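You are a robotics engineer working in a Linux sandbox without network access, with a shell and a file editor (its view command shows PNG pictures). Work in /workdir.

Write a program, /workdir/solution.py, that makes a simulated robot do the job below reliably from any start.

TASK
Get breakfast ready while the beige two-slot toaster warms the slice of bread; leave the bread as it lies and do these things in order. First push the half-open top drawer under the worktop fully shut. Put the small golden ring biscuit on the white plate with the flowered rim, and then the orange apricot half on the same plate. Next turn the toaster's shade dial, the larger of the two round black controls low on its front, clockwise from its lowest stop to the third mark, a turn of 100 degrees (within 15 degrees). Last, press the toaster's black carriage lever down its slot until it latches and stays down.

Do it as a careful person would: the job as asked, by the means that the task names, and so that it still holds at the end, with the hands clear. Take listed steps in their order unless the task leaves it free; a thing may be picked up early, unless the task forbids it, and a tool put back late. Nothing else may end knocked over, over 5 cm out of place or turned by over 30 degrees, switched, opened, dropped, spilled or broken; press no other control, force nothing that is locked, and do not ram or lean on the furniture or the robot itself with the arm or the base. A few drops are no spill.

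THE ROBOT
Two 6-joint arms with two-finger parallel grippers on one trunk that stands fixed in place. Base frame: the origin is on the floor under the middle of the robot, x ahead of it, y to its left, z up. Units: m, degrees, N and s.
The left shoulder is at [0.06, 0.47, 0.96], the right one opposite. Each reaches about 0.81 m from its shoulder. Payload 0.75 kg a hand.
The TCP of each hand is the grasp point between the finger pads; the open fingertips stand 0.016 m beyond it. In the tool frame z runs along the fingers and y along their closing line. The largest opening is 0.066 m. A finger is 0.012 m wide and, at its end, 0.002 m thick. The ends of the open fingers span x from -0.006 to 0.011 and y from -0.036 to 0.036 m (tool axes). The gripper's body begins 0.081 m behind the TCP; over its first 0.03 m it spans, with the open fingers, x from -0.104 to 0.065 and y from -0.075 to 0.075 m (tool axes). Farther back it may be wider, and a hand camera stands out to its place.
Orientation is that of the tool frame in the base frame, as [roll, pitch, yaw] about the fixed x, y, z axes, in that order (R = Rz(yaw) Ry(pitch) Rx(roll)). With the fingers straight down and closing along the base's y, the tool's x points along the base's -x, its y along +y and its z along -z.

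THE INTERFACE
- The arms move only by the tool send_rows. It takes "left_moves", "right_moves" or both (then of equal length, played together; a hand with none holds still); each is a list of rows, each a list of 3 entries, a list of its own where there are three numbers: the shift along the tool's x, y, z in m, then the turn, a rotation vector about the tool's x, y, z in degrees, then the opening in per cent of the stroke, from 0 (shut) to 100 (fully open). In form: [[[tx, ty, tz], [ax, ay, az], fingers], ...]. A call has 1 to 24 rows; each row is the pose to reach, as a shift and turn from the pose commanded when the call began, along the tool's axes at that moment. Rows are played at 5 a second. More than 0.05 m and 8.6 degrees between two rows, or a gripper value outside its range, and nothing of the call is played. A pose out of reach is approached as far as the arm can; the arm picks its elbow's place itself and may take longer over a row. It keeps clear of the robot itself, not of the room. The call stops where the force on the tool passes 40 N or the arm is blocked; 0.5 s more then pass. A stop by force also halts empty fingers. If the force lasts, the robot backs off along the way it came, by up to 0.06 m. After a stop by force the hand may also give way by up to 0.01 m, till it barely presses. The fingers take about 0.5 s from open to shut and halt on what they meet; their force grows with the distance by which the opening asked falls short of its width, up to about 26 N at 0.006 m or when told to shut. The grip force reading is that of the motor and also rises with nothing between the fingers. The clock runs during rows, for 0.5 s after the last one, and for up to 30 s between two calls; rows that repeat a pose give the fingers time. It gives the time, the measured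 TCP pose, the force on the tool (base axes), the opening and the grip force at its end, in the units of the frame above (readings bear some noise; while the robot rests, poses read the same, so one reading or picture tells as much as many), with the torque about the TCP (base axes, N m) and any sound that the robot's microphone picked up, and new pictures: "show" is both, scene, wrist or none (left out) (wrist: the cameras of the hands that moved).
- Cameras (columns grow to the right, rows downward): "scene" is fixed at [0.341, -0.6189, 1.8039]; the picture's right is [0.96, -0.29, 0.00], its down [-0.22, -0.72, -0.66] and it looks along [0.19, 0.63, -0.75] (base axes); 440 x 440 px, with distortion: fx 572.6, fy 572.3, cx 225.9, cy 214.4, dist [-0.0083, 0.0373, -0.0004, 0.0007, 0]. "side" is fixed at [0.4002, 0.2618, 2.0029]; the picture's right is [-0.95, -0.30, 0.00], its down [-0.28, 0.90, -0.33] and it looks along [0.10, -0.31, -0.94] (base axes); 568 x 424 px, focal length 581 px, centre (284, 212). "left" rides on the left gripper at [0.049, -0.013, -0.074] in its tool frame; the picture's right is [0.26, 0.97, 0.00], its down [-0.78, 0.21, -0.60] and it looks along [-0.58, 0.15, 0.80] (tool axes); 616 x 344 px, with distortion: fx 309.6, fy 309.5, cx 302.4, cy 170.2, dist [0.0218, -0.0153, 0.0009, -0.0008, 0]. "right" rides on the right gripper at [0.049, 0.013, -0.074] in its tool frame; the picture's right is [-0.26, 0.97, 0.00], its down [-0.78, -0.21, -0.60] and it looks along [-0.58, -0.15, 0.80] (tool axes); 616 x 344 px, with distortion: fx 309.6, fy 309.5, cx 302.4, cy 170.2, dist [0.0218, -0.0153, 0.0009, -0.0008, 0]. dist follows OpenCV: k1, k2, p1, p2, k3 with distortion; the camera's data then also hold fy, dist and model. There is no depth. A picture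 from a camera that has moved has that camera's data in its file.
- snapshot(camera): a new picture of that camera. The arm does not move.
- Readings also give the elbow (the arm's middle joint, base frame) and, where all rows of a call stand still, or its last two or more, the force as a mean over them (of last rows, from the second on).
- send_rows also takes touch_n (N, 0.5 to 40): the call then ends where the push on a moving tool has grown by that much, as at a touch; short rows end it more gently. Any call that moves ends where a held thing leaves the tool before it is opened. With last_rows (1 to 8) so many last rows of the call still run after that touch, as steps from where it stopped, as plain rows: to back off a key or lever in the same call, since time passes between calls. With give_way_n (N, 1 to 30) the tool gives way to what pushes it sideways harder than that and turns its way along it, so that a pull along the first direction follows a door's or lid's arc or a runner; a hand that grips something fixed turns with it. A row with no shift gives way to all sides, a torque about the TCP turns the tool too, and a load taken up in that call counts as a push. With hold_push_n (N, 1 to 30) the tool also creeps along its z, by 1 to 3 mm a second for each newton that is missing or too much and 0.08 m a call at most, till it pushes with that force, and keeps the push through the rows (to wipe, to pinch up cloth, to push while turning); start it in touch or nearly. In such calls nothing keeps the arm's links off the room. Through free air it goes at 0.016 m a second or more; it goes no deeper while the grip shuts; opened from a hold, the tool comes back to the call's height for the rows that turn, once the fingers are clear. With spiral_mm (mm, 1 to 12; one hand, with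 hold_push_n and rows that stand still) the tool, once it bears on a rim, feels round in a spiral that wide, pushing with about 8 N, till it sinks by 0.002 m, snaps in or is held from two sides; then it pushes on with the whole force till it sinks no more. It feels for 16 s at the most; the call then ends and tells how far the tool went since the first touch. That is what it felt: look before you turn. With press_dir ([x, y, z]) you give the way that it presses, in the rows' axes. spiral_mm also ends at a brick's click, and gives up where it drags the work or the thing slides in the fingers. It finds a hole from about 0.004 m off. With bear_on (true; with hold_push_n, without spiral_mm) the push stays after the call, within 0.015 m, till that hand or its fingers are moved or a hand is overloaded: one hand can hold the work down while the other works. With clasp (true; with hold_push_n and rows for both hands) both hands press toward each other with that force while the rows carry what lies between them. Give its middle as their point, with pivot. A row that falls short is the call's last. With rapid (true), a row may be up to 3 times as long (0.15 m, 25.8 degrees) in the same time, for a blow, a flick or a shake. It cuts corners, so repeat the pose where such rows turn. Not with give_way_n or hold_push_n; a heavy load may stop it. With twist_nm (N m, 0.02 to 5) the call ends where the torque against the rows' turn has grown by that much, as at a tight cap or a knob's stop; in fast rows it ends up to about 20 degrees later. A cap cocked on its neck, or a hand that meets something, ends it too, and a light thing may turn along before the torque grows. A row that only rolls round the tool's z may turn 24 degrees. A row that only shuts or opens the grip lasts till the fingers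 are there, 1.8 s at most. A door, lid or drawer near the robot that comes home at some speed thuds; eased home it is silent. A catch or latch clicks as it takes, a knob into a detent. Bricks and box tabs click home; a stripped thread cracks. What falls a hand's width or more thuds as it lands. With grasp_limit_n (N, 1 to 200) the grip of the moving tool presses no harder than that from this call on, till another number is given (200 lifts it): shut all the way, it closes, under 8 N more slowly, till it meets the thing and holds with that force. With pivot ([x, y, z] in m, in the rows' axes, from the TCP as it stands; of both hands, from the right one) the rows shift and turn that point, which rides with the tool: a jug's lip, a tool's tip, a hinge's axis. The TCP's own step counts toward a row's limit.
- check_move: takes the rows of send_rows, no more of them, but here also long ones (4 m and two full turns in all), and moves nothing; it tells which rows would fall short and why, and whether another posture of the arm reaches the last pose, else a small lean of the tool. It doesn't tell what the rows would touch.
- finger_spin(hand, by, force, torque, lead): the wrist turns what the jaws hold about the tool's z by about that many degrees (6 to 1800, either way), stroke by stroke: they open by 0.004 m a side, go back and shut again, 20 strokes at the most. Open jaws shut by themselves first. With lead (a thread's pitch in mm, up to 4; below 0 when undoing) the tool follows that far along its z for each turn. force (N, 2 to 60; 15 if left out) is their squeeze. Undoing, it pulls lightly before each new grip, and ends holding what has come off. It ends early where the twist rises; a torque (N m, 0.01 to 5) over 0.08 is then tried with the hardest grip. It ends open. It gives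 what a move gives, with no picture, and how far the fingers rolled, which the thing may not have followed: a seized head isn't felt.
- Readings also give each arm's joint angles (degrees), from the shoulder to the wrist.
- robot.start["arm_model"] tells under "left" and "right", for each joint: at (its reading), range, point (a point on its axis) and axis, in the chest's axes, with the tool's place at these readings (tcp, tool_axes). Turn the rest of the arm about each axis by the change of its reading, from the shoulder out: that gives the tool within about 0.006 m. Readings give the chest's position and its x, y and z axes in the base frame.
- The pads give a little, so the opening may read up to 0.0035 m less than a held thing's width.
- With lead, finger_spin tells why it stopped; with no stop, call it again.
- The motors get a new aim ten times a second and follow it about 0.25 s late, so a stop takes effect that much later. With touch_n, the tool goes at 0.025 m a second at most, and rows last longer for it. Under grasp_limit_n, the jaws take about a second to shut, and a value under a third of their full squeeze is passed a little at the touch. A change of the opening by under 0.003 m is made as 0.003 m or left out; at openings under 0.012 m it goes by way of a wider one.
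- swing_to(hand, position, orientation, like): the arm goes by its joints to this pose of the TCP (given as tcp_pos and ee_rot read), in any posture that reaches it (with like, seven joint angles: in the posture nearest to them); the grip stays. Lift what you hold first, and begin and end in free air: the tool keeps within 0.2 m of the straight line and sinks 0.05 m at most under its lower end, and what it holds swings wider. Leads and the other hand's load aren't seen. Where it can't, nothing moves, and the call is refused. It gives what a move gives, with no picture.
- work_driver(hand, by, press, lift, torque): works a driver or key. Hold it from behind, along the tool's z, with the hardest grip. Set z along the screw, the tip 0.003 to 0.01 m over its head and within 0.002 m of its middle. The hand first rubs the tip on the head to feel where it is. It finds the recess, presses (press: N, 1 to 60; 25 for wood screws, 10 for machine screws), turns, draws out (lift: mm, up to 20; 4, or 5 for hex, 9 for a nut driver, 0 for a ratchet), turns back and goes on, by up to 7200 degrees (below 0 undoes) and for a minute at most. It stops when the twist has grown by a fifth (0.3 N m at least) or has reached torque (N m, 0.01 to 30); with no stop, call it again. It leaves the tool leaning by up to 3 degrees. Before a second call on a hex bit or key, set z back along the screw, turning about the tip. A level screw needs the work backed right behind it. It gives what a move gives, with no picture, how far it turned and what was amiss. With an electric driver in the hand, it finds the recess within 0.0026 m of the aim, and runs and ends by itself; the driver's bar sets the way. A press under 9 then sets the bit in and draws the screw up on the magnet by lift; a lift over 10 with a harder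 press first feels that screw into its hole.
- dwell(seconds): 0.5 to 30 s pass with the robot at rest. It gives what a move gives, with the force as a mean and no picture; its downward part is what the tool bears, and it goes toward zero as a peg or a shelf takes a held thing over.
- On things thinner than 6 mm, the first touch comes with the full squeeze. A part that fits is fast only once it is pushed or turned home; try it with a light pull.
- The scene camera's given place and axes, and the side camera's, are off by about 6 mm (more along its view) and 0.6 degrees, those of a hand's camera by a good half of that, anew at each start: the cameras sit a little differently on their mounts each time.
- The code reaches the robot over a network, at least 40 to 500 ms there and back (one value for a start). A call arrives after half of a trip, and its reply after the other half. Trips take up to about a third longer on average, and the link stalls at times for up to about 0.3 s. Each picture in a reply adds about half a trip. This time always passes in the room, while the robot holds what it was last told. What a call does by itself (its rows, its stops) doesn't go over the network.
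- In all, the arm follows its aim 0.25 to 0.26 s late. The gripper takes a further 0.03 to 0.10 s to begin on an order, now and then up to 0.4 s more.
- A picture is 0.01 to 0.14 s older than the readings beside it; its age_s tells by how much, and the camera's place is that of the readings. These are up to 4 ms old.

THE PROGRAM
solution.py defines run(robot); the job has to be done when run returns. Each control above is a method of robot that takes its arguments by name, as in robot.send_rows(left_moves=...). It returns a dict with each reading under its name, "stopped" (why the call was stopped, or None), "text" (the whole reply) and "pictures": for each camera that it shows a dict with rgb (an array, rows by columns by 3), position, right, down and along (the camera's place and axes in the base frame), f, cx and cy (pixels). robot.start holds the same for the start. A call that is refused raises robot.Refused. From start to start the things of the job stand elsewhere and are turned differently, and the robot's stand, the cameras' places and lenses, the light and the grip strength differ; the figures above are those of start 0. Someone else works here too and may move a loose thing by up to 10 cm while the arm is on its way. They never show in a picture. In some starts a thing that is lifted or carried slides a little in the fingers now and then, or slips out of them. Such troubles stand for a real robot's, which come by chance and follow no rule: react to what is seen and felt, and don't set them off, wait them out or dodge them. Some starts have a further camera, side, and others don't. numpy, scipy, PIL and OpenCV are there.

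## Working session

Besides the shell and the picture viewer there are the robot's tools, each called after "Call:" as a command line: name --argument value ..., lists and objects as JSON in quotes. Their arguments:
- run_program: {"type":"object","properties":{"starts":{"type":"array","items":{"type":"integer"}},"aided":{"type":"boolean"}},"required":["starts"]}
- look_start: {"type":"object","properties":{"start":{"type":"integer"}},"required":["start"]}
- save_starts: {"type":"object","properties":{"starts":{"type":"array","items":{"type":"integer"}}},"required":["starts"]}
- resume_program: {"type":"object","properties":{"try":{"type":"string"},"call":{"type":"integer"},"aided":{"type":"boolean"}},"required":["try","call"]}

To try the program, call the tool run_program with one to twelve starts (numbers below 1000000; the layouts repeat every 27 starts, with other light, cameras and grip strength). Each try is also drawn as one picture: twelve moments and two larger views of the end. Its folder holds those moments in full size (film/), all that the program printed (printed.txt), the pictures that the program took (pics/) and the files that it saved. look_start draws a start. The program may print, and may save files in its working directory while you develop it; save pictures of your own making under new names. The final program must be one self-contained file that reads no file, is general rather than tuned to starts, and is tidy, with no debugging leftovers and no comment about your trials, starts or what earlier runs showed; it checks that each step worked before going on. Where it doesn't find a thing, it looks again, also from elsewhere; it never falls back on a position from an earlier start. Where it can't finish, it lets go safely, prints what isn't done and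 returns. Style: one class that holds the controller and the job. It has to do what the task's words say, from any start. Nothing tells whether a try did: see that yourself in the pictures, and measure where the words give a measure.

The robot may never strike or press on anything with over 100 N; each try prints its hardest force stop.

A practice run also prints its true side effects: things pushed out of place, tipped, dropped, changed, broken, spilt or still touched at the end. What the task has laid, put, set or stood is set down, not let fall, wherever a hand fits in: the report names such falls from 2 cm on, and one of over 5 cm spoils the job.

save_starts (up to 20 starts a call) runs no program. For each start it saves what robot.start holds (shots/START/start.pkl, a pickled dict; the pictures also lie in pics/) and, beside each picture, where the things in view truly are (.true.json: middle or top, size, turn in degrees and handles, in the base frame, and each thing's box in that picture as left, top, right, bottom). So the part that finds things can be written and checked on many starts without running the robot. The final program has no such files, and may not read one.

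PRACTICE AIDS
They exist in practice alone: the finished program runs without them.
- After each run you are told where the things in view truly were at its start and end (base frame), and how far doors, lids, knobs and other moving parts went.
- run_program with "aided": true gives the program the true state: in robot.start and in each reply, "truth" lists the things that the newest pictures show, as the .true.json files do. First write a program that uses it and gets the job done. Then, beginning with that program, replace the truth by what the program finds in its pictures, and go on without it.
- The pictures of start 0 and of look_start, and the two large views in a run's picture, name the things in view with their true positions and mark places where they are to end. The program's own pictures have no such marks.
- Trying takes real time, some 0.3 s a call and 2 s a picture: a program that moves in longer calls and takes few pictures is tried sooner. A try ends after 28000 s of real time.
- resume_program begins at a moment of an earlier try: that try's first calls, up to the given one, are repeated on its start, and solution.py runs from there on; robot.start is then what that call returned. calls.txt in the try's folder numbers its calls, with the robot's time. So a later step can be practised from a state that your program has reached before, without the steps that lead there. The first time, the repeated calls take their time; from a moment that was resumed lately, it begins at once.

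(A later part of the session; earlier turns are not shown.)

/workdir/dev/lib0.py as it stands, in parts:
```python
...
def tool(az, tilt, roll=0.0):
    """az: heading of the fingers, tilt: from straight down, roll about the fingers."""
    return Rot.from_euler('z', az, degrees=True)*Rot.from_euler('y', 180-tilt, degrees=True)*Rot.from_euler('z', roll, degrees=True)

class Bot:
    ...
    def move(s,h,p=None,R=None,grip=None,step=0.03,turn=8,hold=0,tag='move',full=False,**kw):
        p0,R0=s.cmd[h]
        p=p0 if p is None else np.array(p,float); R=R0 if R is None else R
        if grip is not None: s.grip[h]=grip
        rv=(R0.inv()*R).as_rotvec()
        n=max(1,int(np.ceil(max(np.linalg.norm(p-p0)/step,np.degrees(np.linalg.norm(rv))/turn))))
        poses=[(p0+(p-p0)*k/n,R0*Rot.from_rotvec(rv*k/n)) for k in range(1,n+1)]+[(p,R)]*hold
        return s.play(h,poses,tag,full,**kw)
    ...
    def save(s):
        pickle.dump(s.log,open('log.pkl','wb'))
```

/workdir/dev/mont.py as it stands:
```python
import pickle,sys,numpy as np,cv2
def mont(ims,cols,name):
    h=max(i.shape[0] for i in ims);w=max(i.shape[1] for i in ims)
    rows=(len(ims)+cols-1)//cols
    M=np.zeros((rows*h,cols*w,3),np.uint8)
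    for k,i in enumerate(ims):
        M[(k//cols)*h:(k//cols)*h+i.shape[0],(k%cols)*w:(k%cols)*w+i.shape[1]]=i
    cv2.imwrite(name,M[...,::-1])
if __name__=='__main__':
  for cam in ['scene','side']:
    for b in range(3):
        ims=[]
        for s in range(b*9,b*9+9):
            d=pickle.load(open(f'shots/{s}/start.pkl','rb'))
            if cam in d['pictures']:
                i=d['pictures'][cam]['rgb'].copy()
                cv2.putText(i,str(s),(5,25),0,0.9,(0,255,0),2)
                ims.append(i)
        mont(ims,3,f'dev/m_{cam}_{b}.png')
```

View /workdir/dev/a.png

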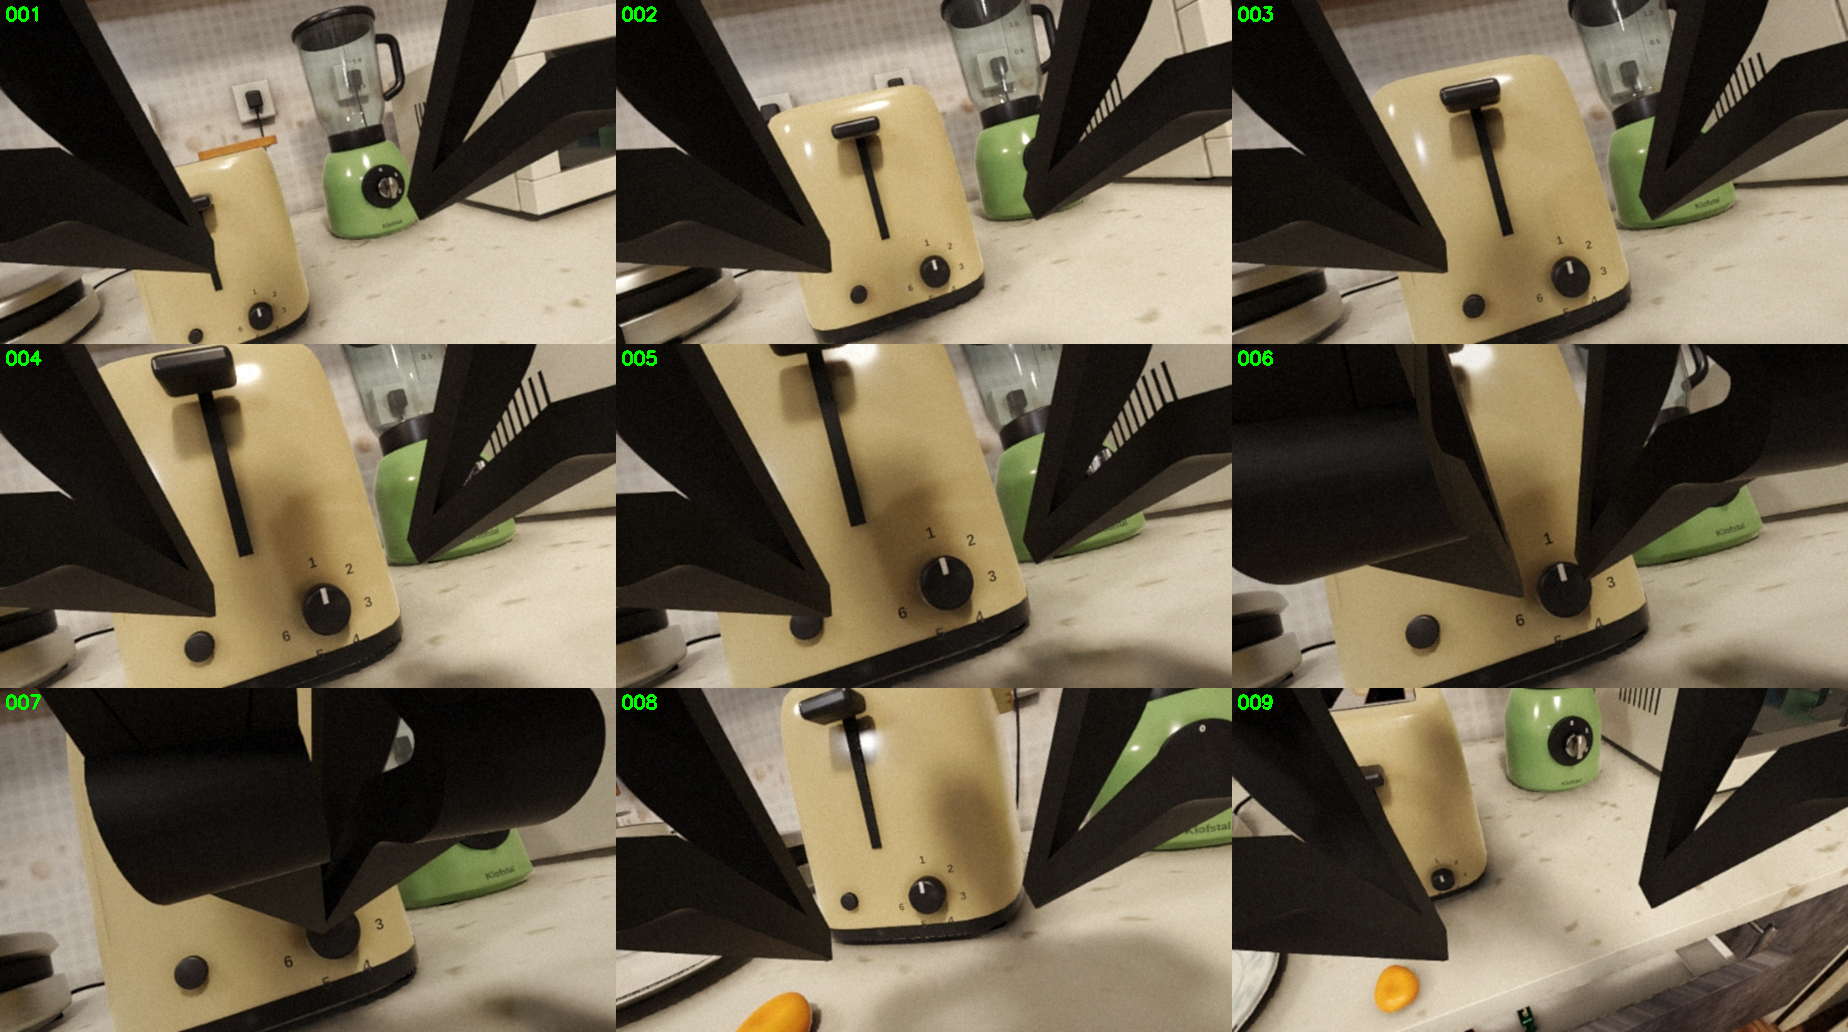

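```bash
cd /workdir; cat > dev/cam.py <<'E'
import numpy as np, cv2, pickle, glob
from scipy.spatial.transform import Rotation as Rot
def K(p): return np.array([[p['f'],0,p['cx']],[0,p.get('fy',p['f']),p['cy']],[0,0,1.]])
def D(p): return np.array(p.get('dist',np.zeros(5)),float)
def Rc(p):
    M=np.c_[p['right'],p['down'],p['along']]; u,_,v=np.linalg.svd(M); return u@v
def proj(p,X,R=None,c=None):
    R=Rc(p) if R is None else R; c=p['position'] if c is None else c
    Y=(np.atleast_2d(X)-c)@R
    return cv2.projectPoints(Y.astype(float),np.zeros(3),np.zeros(3),K(p),D(p))[0].reshape(-1,2)
def rayc(p,uv):
    n=cv2.undistortPoints(np.array(uv,float).reshape(-1,1,2),K(p),D(p)).reshape(-1,2)
    return np.c_[n,np.ones(len(n))]
def onz(p,uv,z,R=None,c=None):
    R=Rc(p) if R is None else R; c=p['position'] if c is None else c
    d=rayc(p,uv)@R.T
    return c+d*((z-c[2])/d[:,2])[:,None]
def load(n): return pickle.load(open(glob.glob(f'/workdir/runs/{n:03d}_*')[0]+'/log.pkl','rb'))
E
cat > dev/t1.py <<'E'
import sys; sys.path.insert(0,'dev')
from cam import *
from mont import mont
L=load(3)
ims=[]
for i in (2,3,4,5,8):
    p=L[i][1]['pictures']['right']
    g=p['rgb'].astype(float).max(2)
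    m=(cv2.GaussianBlur(g,(0,0),0.7)<85).astype(np.uint8)
    n,lab,st,ce=cv2.connectedComponentsWithStats(m)
    print(i,'pred dial,btn',proj(p,[[0.686,-0.15,0.948],[0.693,-0.09,0.948],[0.682,-0.12,1.073]]).round(1).tolist())
    for k in range(1,n):
        if 80<st[k,4]<4000: print('   ',st[k],ce[k].round(1))
p=L[5][1]['pictures']['right']['rgb'][::-1,::-1]
q=L[8][1]['pictures']['right']['rgb'][::-1,::-1]
g=lambda a:(255*(cv2.resize(np.ascontiguousarray(a),None,fx=4,fy=4,interpolation=cv2.INTER_CUBIC)/255.)**.6).astype(np.uint8)
mont([g(p[150:330,200:420]),g(q[100:280,200:420])],2,'dev/a.png')
E
python3 dev/t1.py
```

```text
2 pred dial,btn [[321.8, 85.0], [402.9, 68.6], [398.5, 248.1]]
    [ 248    0  167   68 2881] [329.1  26.2]
    [496   0  74  43 584] [529.8  16.7]
    [365  40  16  18 227] [372.4  48.8]
    [282  56  30  32 708] [296.5  71. ]
    [ 343  105   57  121 1807] [365.2 183.1]
    [329 258  15   7  84] [335.8 260.9]
    [ 210  315   81   29 1605] [256.6 331.6]
3 pred dial,btn [[311.1, 77.4], [415.7, 55.5], [408.0, 286.8]]
    [ 218    0  153   59 2850] [280.8  20.9]
    [507   0  41  24 341] [524.3   9.2]
    [ 522   12   94   62 3098] [571.4  44.5]
    [362  26  23  24 422] [373.1  37.1]
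    [ 258   46   39   42 1224] [277.   65.4]
    [450  47  57  20 129] [478.9  56.4]
    [ 334  107   74  157 3208] [364.3 208.6]
    [126 113 103  19 511] [182.3 119.8]
    [  0 155 115  13 724] [ 52.3 160.6]
    [ 230  310   50   34 1165] [255.4 330.3]
    [199 325  32  19 371] [216.8 336.6]
4 pred dial,btn [[331.7, 89.2], [470.8, 60.1], [463.5, 370.6]]
    [ 215    0  175   67 3989] [285.3  23.5]
    [546   0  47  25 432] [564.4   9.2]
    [401  26  30  30 699] [415.2  40.2]
    [503  45  38  15 102] [522.6  52.6]
    [ 265   52   55   53 2177] [291.3  78.3]
    [209 269  19  29 352] [217.7 284.3]
    [238 340  30   4  92] [253.4 341.8]
5 pred dial,btn [[333.5, 117.0], [489.8, 83.7], [476.9, 424.4]]
    [552   0  56  25 549] [574.4   9.2]
    [512  42  34  12 107] [528.9  48.1]
    [324  69  10  13  87] [328.7  74.9]
    [ 258   71   70   64 3437] [291.6 101.4]
    [  0 169  88  19 544] [ 41.2 177.5]
    [ 195  238   37   60 1186] [213.9 265.6]
8 pred dial,btn [[322.8, 141.9], [396.2, 139.9], [416.4, 348.8]]
    [412   0  10  20 126] [416.3   9. ]
    [ 285  118   38   38 1050] [302.3 135.1]
    [374 122  17  17 222] [381.7 129.8]
    [ 351  183   80  161 2851] [379.5 285.9]
    [194 229  25 115 395] [210.8 309. ]
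```

View /workdir/dev/a.png

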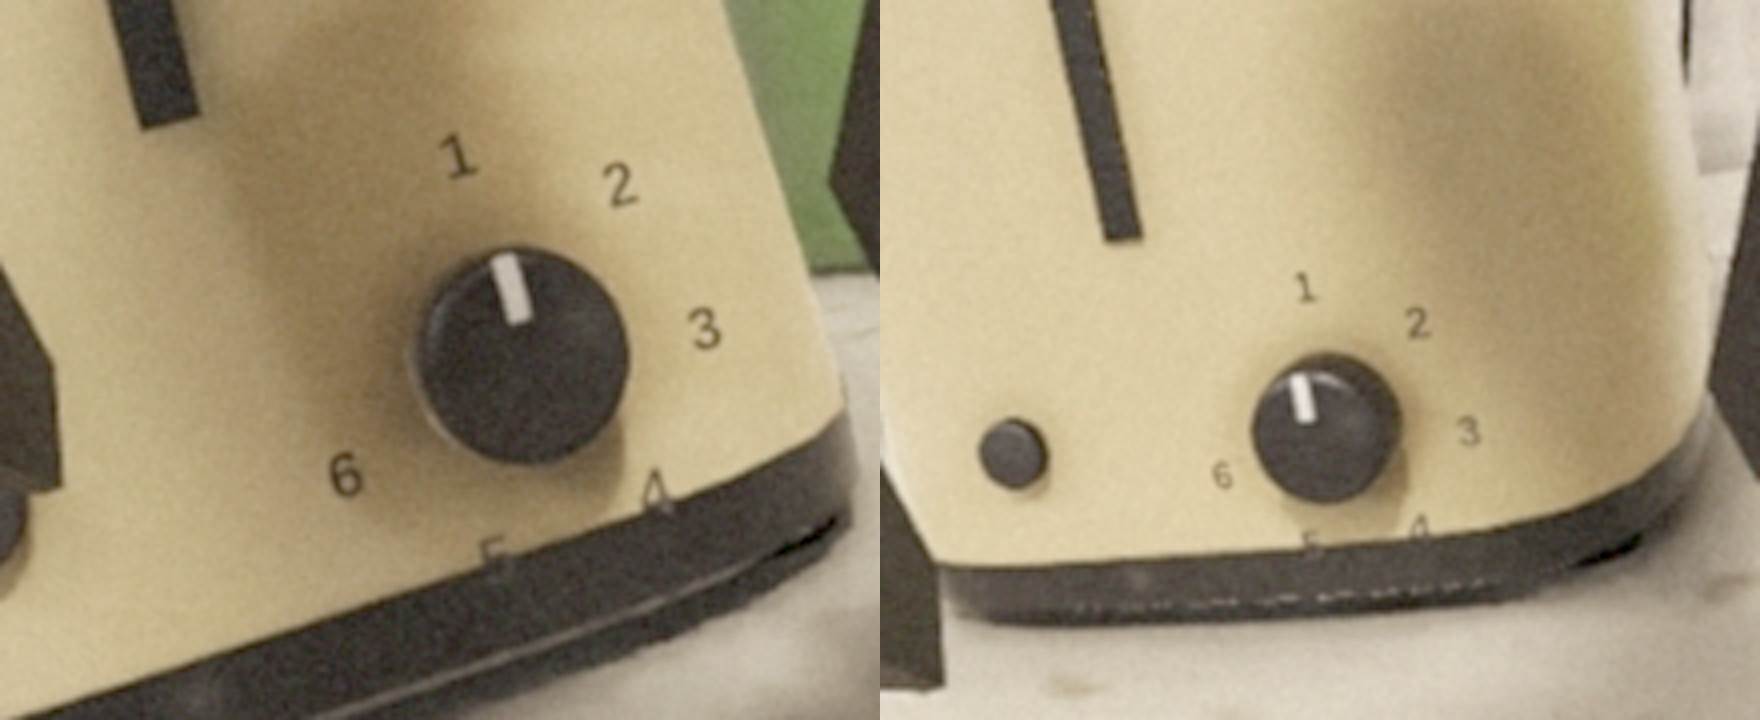

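```bash
cd /workdir; cat > dev/t1.py <<'E'
import sys; sys.path.insert(0,'dev')
from cam import *
L=load(3)
print(L[3][1]['pictures']['right'].keys())
for t in L[10][1]['truth']: print(t)
print(open('runs/003_start0/pics/003_right.json').read())
for i in range(0,11):
    r=L[i][1]; p=r['pictures']['right']
    R=Rot.from_euler('xyz',r['right_ee_rot'],degrees=True)
    print(i,R.inv().apply(p['position']-r['right_tcp_pos']).round(4),(R.inv()*Rot.from_matrix(Rc(p))).as_euler('xyz',degrees=True).round(2),p['age_s'])
for s in range(8):
    r=pickle.load(open(f'shots/{s}/start.pkl','rb'))
    for h in('left','right'):
        p=r['pictures'][h]
        R=Rot.from_euler('xyz',r[h+'_ee_rot'],degrees=True)
        print(s,h,R.inv().apply(p['position']-r[h+'_tcp_pos']).round(4),(R.inv()*Rot.from_matrix(Rc(p))).as_euler('xyz',degrees=True).round(1),p['f'],p['cx'],p['cy'],p['rgb'].shape)
E
python3 dev/t1.py
cat > dev/t2.py <<'E'
import sys; sys.path.insert(0,'dev')
from cam import *
from mont import mont
ims=[]
for s in range(1,13):
    r=pickle.load(open(f'shots/{s}/start.pkl','rb'))
    i=r['pictures']['left' if s%2 else 'right']['rgb'][::-1,::-1]
    ims.append(cv2.resize(np.ascontiguousarray(i),None,fx=.7,fy=.7,interpolation=cv2.INTER_AREA))
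mont(ims,4,'dev/a.png')
E
python3 dev/t2.py
```

```text
dict_keys(['position', 'right', 'down', 'along', 'f', 'cx', 'cy', 'fy', 'dist', 'model', 'age_s', 'rgb'])
{'name': 'top right sink run drawer', 'centre': [0.732, -0.206, 0.778], 'handles': [[0.487, -0.206, 0.796]], 'moves': 'slides', 'axis': [-1.0, 0.0, 0.0], 'now': 0.09, 'shut_open': [0.0, 0.475]}
{'name': 'ring biscuit', 'centre': [0.696, 0.261, 0.915], 'size': [0.039, 0.045, 0.011], 'yaw': -159.0, 'tilt': 0, 'foot_top_z': [0.91, 0.921]}
{'name': 'floral plate', 'centre': [0.66, 0.1, 0.92], 'size': [0.2, 0.2, 0.021], 'yaw': 90.0, 'tilt': 0, 'foot_top_z': [0.91, 0.931]}
{'name': 'apricot half', 'centre': [0.609, -0.094, 0.918], 'size': [0.041, 0.035, 0.017], 'yaw': 25.0, 'tilt': 0, 'foot_top_z': [0.91, 0.927]}
{'name': 'toaster browning dial', 'centre': [0.692, -0.15, 0.948], 'handles': [[0.691, -0.15, 0.948]], 'moves': 'turns', 'axis': [1.0, 0.0, 0.0], 'pivot': [0.698, -0.15, 0.948], 'now': 0.0, 'shut_open': [0.0, 250.0]}
{'name': 'toaster lever', 'centre': [0.801, -0.12, 1.036], 'handles': [[0.682, -0.12, 1.073]], 'moves': 'slides', 'axis': [0.0, 0.0, -1.0], 'now': -0.0, 'shut_open': [0.0, 0.076]}
{'name': 'green wrapped sweet', 'centre': [0.62, -0.196, 0.766], 'size': [0.056, 0.018, 0.013], 'yaw': 2.0, 'tilt': 0, 'foot_top_z': [0.759, 0.772]}
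{'name': 'toaster cancel button', 'centre': [0.695, -0.09, 0.948], 'handles': [[0.694, -0.09, 0.948]], 'moves': 'slides', 'axis': [1.0, 0.0, 0.0], 'now': -0.0, 'shut_open': [0.0, 0.002]}
{'name': 'gold wrapped sweet', 'centre': [0.643, -0.295, 0.766], 'size': [0.056, 0.018, 0.013], 'yaw': 106.0, 'tilt': 0, 'foot_top_z': [0.759, 0.772]}
{'name': 'blue wrapped sweet', 'centre': [0.691, -0.175, 0.766], 'size': [0.056, 0.018, 0.013], 'yaw': -160.0, 'tilt': 0, 'foot_top_z': [0.759, 0.772]}
{'name': 'red wrapped sweet', 'centre': [0.674, -0.346, 0.766], 'size': [0.056, 0.018, 0.013], 'yaw': 11.0, 'tilt': 0, 'foot_top_z': [0.759, 0.772]}
{'name': 'blue wrapped sweet', 'centre': [0.711, -0.29, 0.766], 'size': [0.056, 0.018, 0.013], 'yaw': 109.0, 'tilt': 0, 'foot_top_z': [0.759, 0.772]}
{'name': 'tongs', 'centre': [0.635, 0.506, 0.925], 'size': [0.269, 0.045, 0.03], 'yaw': 90.0, 'tilt': 0, 'foot_top_z': [0.91, 0.94], 'handles': [[0.65, 0.474, 0.925]]}
{'name': 'toaster', 'centre': [0.832, -0.12, 1.005], 'size': [0.17, 0.27, 0.19], 'yaw': -90.0, 'tilt': 0, 'foot_top_z': [0.91, 1.1]}
{"position": [0.5075, -0.1383, 0.9991], "right": [0.1472, 0.97, 0.1935], "down": [-0.0306, -0.191, 0.9811], "along": [0.9887, -0.1503, 0.0016], "f": 309.6, "cx": 302.4, "cy": 170.2, "fy": 309.5, "dist": [0.0218, -0.0153, 0.0009, -0.0008, 0], "model": "radial", "age_s": 0.029}
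0 [ 0.0492  0.0129 -0.0744] [-3.6550e+01 -4.0000e-02  1.0488e+02] 0.046
1 [ 0.0488  0.013  -0.0747] [-3.6550e+01 -4.0000e-02  1.0489e+02] 0.027
2 [ 0.0487  0.0131 -0.0749] [-36.62   0.   104.85] 0.033
3 [ 0.049   0.0126 -0.0749] [-3.6580e+01 -3.0000e-02  1.0488e+02] 0.029
4 [ 0.0486  0.0129 -0.0748] [-3.6570e+01 -1.0000e-02  1.0489e+02] 0.034
5 [ 0.0487  0.0127 -0.0748] [-3.6600e+01 -3.0000e-02  1.0491e+02] 0.028
6 [ 0.0485  0.0126 -0.0748] [-36.61  -0.11 104.92] 0.025
7 [ 0.0486  0.0129 -0.0747] [-3.6600e+01 -5.0000e-02  1.0489e+02] 0.032
8 [ 0.0487  0.0132 -0.0747] [-3.6570e+01 -3.0000e-02  1.0491e+02] 0.039
9 [ 0.0494  0.0126 -0.0745] [-3.6560e+01 -6.0000e-02  1.0494e+02] 0.046
10 [ 0.0492  0.013  -0.0747] [-3.657e+01 -2.000e-02  1.049e+02] 0.02
0 left [ 0.0484 -0.0125 -0.0735] [-36.6   0.   75.2] 309.6 302.4 170.2 (344, 616, 3)
0 right [ 0.0492  0.0129 -0.0744] [-36.5  -0.  104.9] 309.6 302.4 170.2 (344, 616, 3)
1 left [ 0.0487 -0.0125 -0.0735] [-36.7   0.   75.2] 309.6 302.4 170.2 (344, 616, 3)
1 right [ 0.0489  0.0123 -0.0746] [-36.6  -0.  104.8] 309.6 302.4 170.2 (344, 616, 3)
2 left [ 0.0487 -0.0124 -0.0729] [-36.7   0.   75.1] 309.6 302.4 170.2 (344, 616, 3)
2 right [ 0.0494  0.0124 -0.0746] [-36.7  -0.  104.8] 309.6 302.4 170.2 (344, 616, 3)
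3 left [ 0.0484 -0.0126 -0.0733] [-36.7   0.   75.2] 309.6 302.4 170.2 (344, 616, 3)
3 right [ 0.0494  0.013  -0.0743] [-3.670e+01  1.000e-01  1.048e+02] 309.6 302.4 170.2 (344, 616, 3)
4 left [ 0.049  -0.0127 -0.0734] [-36.6  -0.1  75.2] 309.6 302.4 170.2 (344, 616, 3)
4 right [ 0.0481  0.0122 -0.0745] [-3.660e+01 -1.000e-01  1.048e+02] 309.6 302.4 170.2 (344, 616, 3)
5 left [ 0.049  -0.0132 -0.0731] [-36.7  -0.1  75.1] 309.6 302.4 170.2 (344, 616, 3)
5 right [ 0.0483  0.0122 -0.0744] [-36.7  -0.  104.8] 309.6 302.4 170.2 (344, 616, 3)
6 left [ 0.0482 -0.0126 -0.0733] [-36.6  -0.   75.1] 309.6 302.4 170.2 (344, 616, 3)
6 right [ 0.0491  0.0134 -0.0742] [-36.6  -0.  104.8] 309.6 302.4 170.2 (344, 616, 3)
7 left [ 0.0489 -0.0133 -0.0734] [-36.6   0.1  75.3] 309.6 302.4 170.2 (344, 616, 3)
7 right [ 0.0476  0.0125 -0.0744] [-36.6   0.  104.9] 309.6 302.4 170.2 (344, 616, 3)
```

View /workdir/dev/a.png

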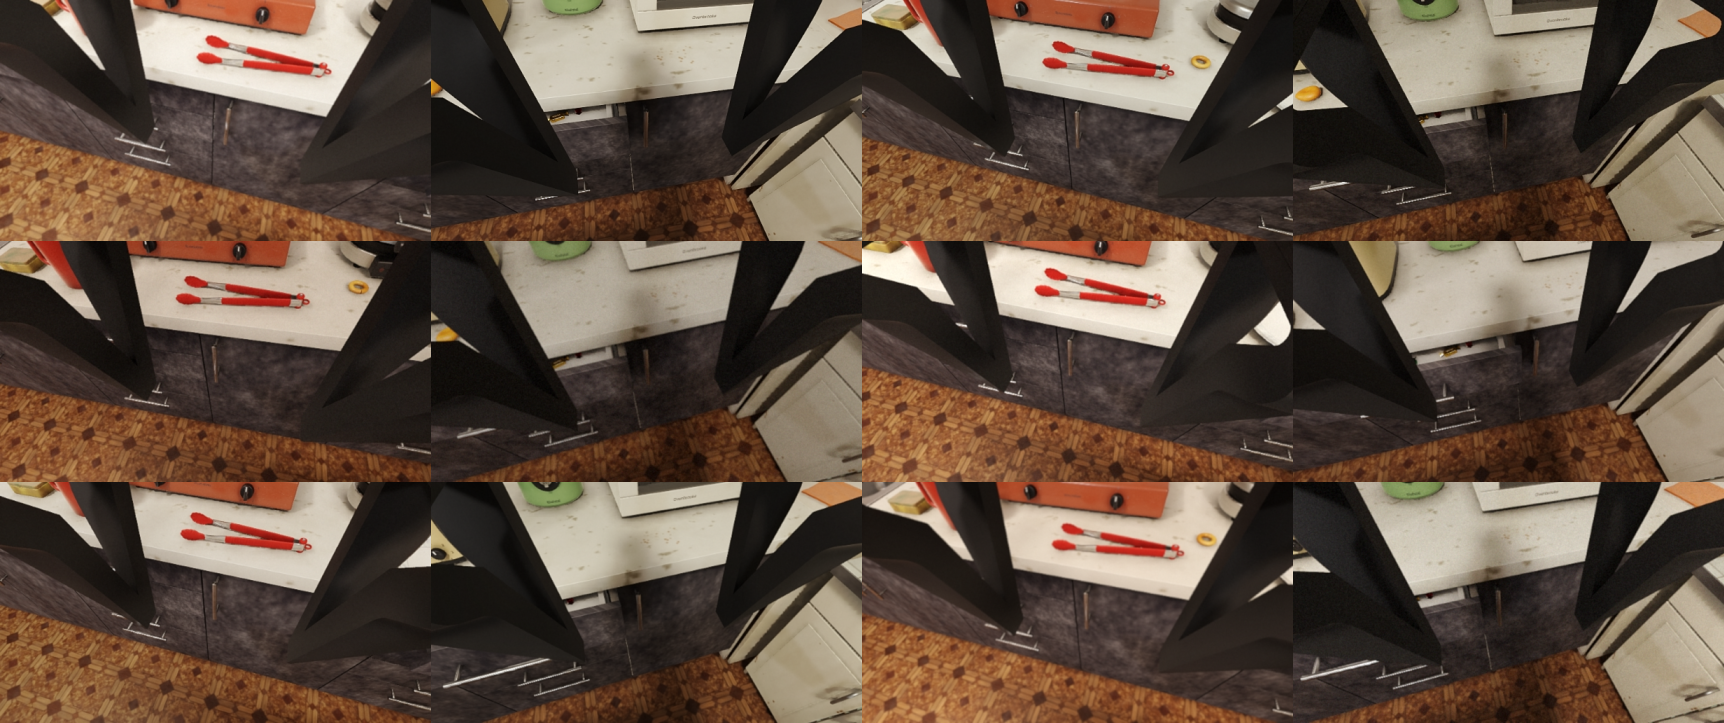

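```bash
cd /workdir; cat > dev/kin.py <<'E'
import numpy as np
from scipy.spatial.transform import Rotation as Rot
J=[0,1,3,4,5,6]
class Kin:
    def __init__(s,start,h):
        m=start['arm_model'][h]; c=np.array(start['chest position'])
        s.at=np.array(m['at'])[J]; s.pt=np.array(m['point'])[J]+c; s.ax=np.array(m['axis'])[J]
        s.ax/=np.linalg.norm(s.ax,axis=1)[:,None]
        s.rng=np.array(m['range'])[J]; s.tcp=np.array(m['tcp'])+c
        s.R=Rot.from_matrix(np.array(m['tool_axes']).T)
    def fk(s,q,jac=False):
        R=Rot.identity(); t=np.zeros(3); A=[];P=[]
        for i in range(6):
            A.append(R.apply(s.ax[i])); P.append(R.apply(s.pt[i])+t)
            r=Rot.from_rotvec(s.ax[i]*np.radians(q[i]-s.at[i]))
            t=t+R.apply(s.pt[i]-r.apply(s.pt[i])); R=R*r
        p=R.apply(s.tcp)+t
        if jac:
            A=np.array(A);P=np.array(P)
            return p,R*s.R,np.r_[np.cross(A,p-P).T,A.T]
        return p,R*s.R
    def ik(s,p,R,q):
        q=np.array(q,float)
        for _ in range(100):
            a,B,Jm=s.fk(q,True)
            e=np.r_[p-a,(R*B.inv()).as_rotvec()]
            if np.abs(e).max()<1e-5: break
            d=np.linalg.solve(Jm.T@Jm+1e-4*np.eye(6),Jm.T@e)
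            q+=np.degrees(d*min(1,.3/np.abs(d).max()))
        return q,np.linalg.norm(e[:3])
E
cat > dev/t1.py <<'E'
import sys; sys.path.insert(0,'dev')
from cam import *; from kin import *
np.set_printoptions(suppress=True,linewidth=200)
L=load(3); k=Kin(L[0][1],'right')
for i in range(1,11):
    r=L[i][1]; q=np.array(r['right_joint angles'])[J]
    p,R=k.fk(q); R2=Rot.from_euler('xyz',r['right_ee_rot'],degrees=True)
    qc,e=k.ik(L[i][2][1],Rot.from_matrix(L[i][2][2]),q)
    print(i,((p-r['right_tcp_pos'])*1e3).round(1),(R*R2.inv()).as_rotvec(degrees=True).round(2),'q-qc',(q-qc).round(2))
E
python3 dev/t1.py
cat > dev/e2.py <<'E'
def run(robot):
    b=Bot(robot)
    T={t['name']:t for t in robot.start['truth']}
    d=np.array(T['toaster browning dial']['centre']); ap=np.array(T['apricot half']['centre']); bi=np.array(T['ring biscuit']['centre']); pl=np.array(T['floral plate']['centre'])
    def go(h,p,R,**k): b.move(h,p,R,show='wrist',hold=2,**k)
    def at(h,c,R,back,up=0): go(h,c-R.apply([0,0,back])+[0,0,up],R)
    try:
        h='right'
        go(h,[0.42,-0.25,1.1],tool(20,15))
        go(h,[0.46,-0.15,1.1],tool(30,15))
        for bk,up,ti in((0.16,0.04,25),(0.12,0.02,35),(0.09,0.0,42),(0.06,0.0,42),(0.09,0,42),(0.06,0.04,42)):
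            at(h,ap,tool(32,ti),bk,up)
        go(h,d+[-0.17,0,0.09],tool(0,50))
        go(h,d+[-0.12,0.0,0.06],tool(0,55))
        go(h,d+[-0.12,-0.03,0.06],tool(0,55))
        go(h,d+[-0.12,0.03,0.06],tool(0,55))
        go(h,d+[-0.12,0.0,0.06],tool(0,55))
        for a in(-25,-50,-25,0,25,50,25,0):
            go(h,d+[-0.10,0.0,0.06],Rot.from_euler('x',a,degrees=True)*tool(0,58))
        go(h,d+[-0.17,0,0.09],tool(25,50))
        go(h,d+[-0.17,0.1,0.09],tool(40,50))
        b.move(h,[0.3,-0.47,1.158],tool(0,0))
        h='left'
        go(h,[0.45,0.36,1.12],tool(-15,15))
        go(h,[0.48,0.26,1.1],tool(-25,15))
        for bk,up,ti in((0.16,0.04,25),(0.12,0.02,35),(0.09,0.0,42),(0.06,0.0,42),(0.09,0,42),(0.06,0.04,42)):
            at(h,bi,tool(-18,ti),bk,up)
        for bk,up,ti in((0.16,0.04,25),(0.12,0.02,35),(0.09,0.0,42),(0.06,0.02,42)):
            at(h,pl,tool(-32,ti),bk,up)
        go(h,[0.5,0.1,1.05],tool(-40,40))
    finally:
        b.save()
E
cat dev/lib0.py dev/e2.py > solution.py
```

```text
1 [ 0.1 -0.2  0.2] [ 0.03  0.04 -0.05] q-qc [-0.1  -0.13  0.69  0.02  0.37 -0.05]
2 [ 0.  -0.2  0.4] [-0.03 -0.08  0.03] q-qc [-0.01 -0.05  0.81 -0.38  0.31  0.23]
3 [ 0.2 -0.2 -0. ] [ 0.    0.02 -0.  ] q-qc [ 0.14 -0.04  0.58  0.28  0.35 -0.65]
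4 [ 0.1 -0.3 -0.3] [-0.05  0.03  0.02] q-qc [ 0.04  0.09  0.33  0.14  0.48 -0.58]
5 [-0.   0.2 -0. ] [ 0.01 -0.06  0.  ] q-qc [ 0.14  0.28 -0.13  1.05  0.67 -1.28]
6 [-0.2  0.2  0.2] [-0.   -0.01 -0.03] q-qc [ 0.14  0.28 -0.13 -0.15  0.47  0.02]
7 [ 0.1 -0.4  0.6] [-0.01 -0.07 -0.08] q-qc [ 0.04  0.28 -0.13  0.15  0.37 -0.58]
8 [-0.2  0.6 -0.3] [-0.01  0.06  0.01] q-qc [ 0.18  2.19 -0.45 -0.47  0.59  0.31]
9 [-0.1 -0.  -0.6] [-0.11  0.08 -0.01] q-qc [-0.07  0.5  -0.29 -0.43  0.38 -0.36]
10 [ 0.5 -0.1  0.1] [-0.06 -0.04 -0.08] q-qc [-0.08  1.94 -0.47 -0.24  0.41 -0.08]
```

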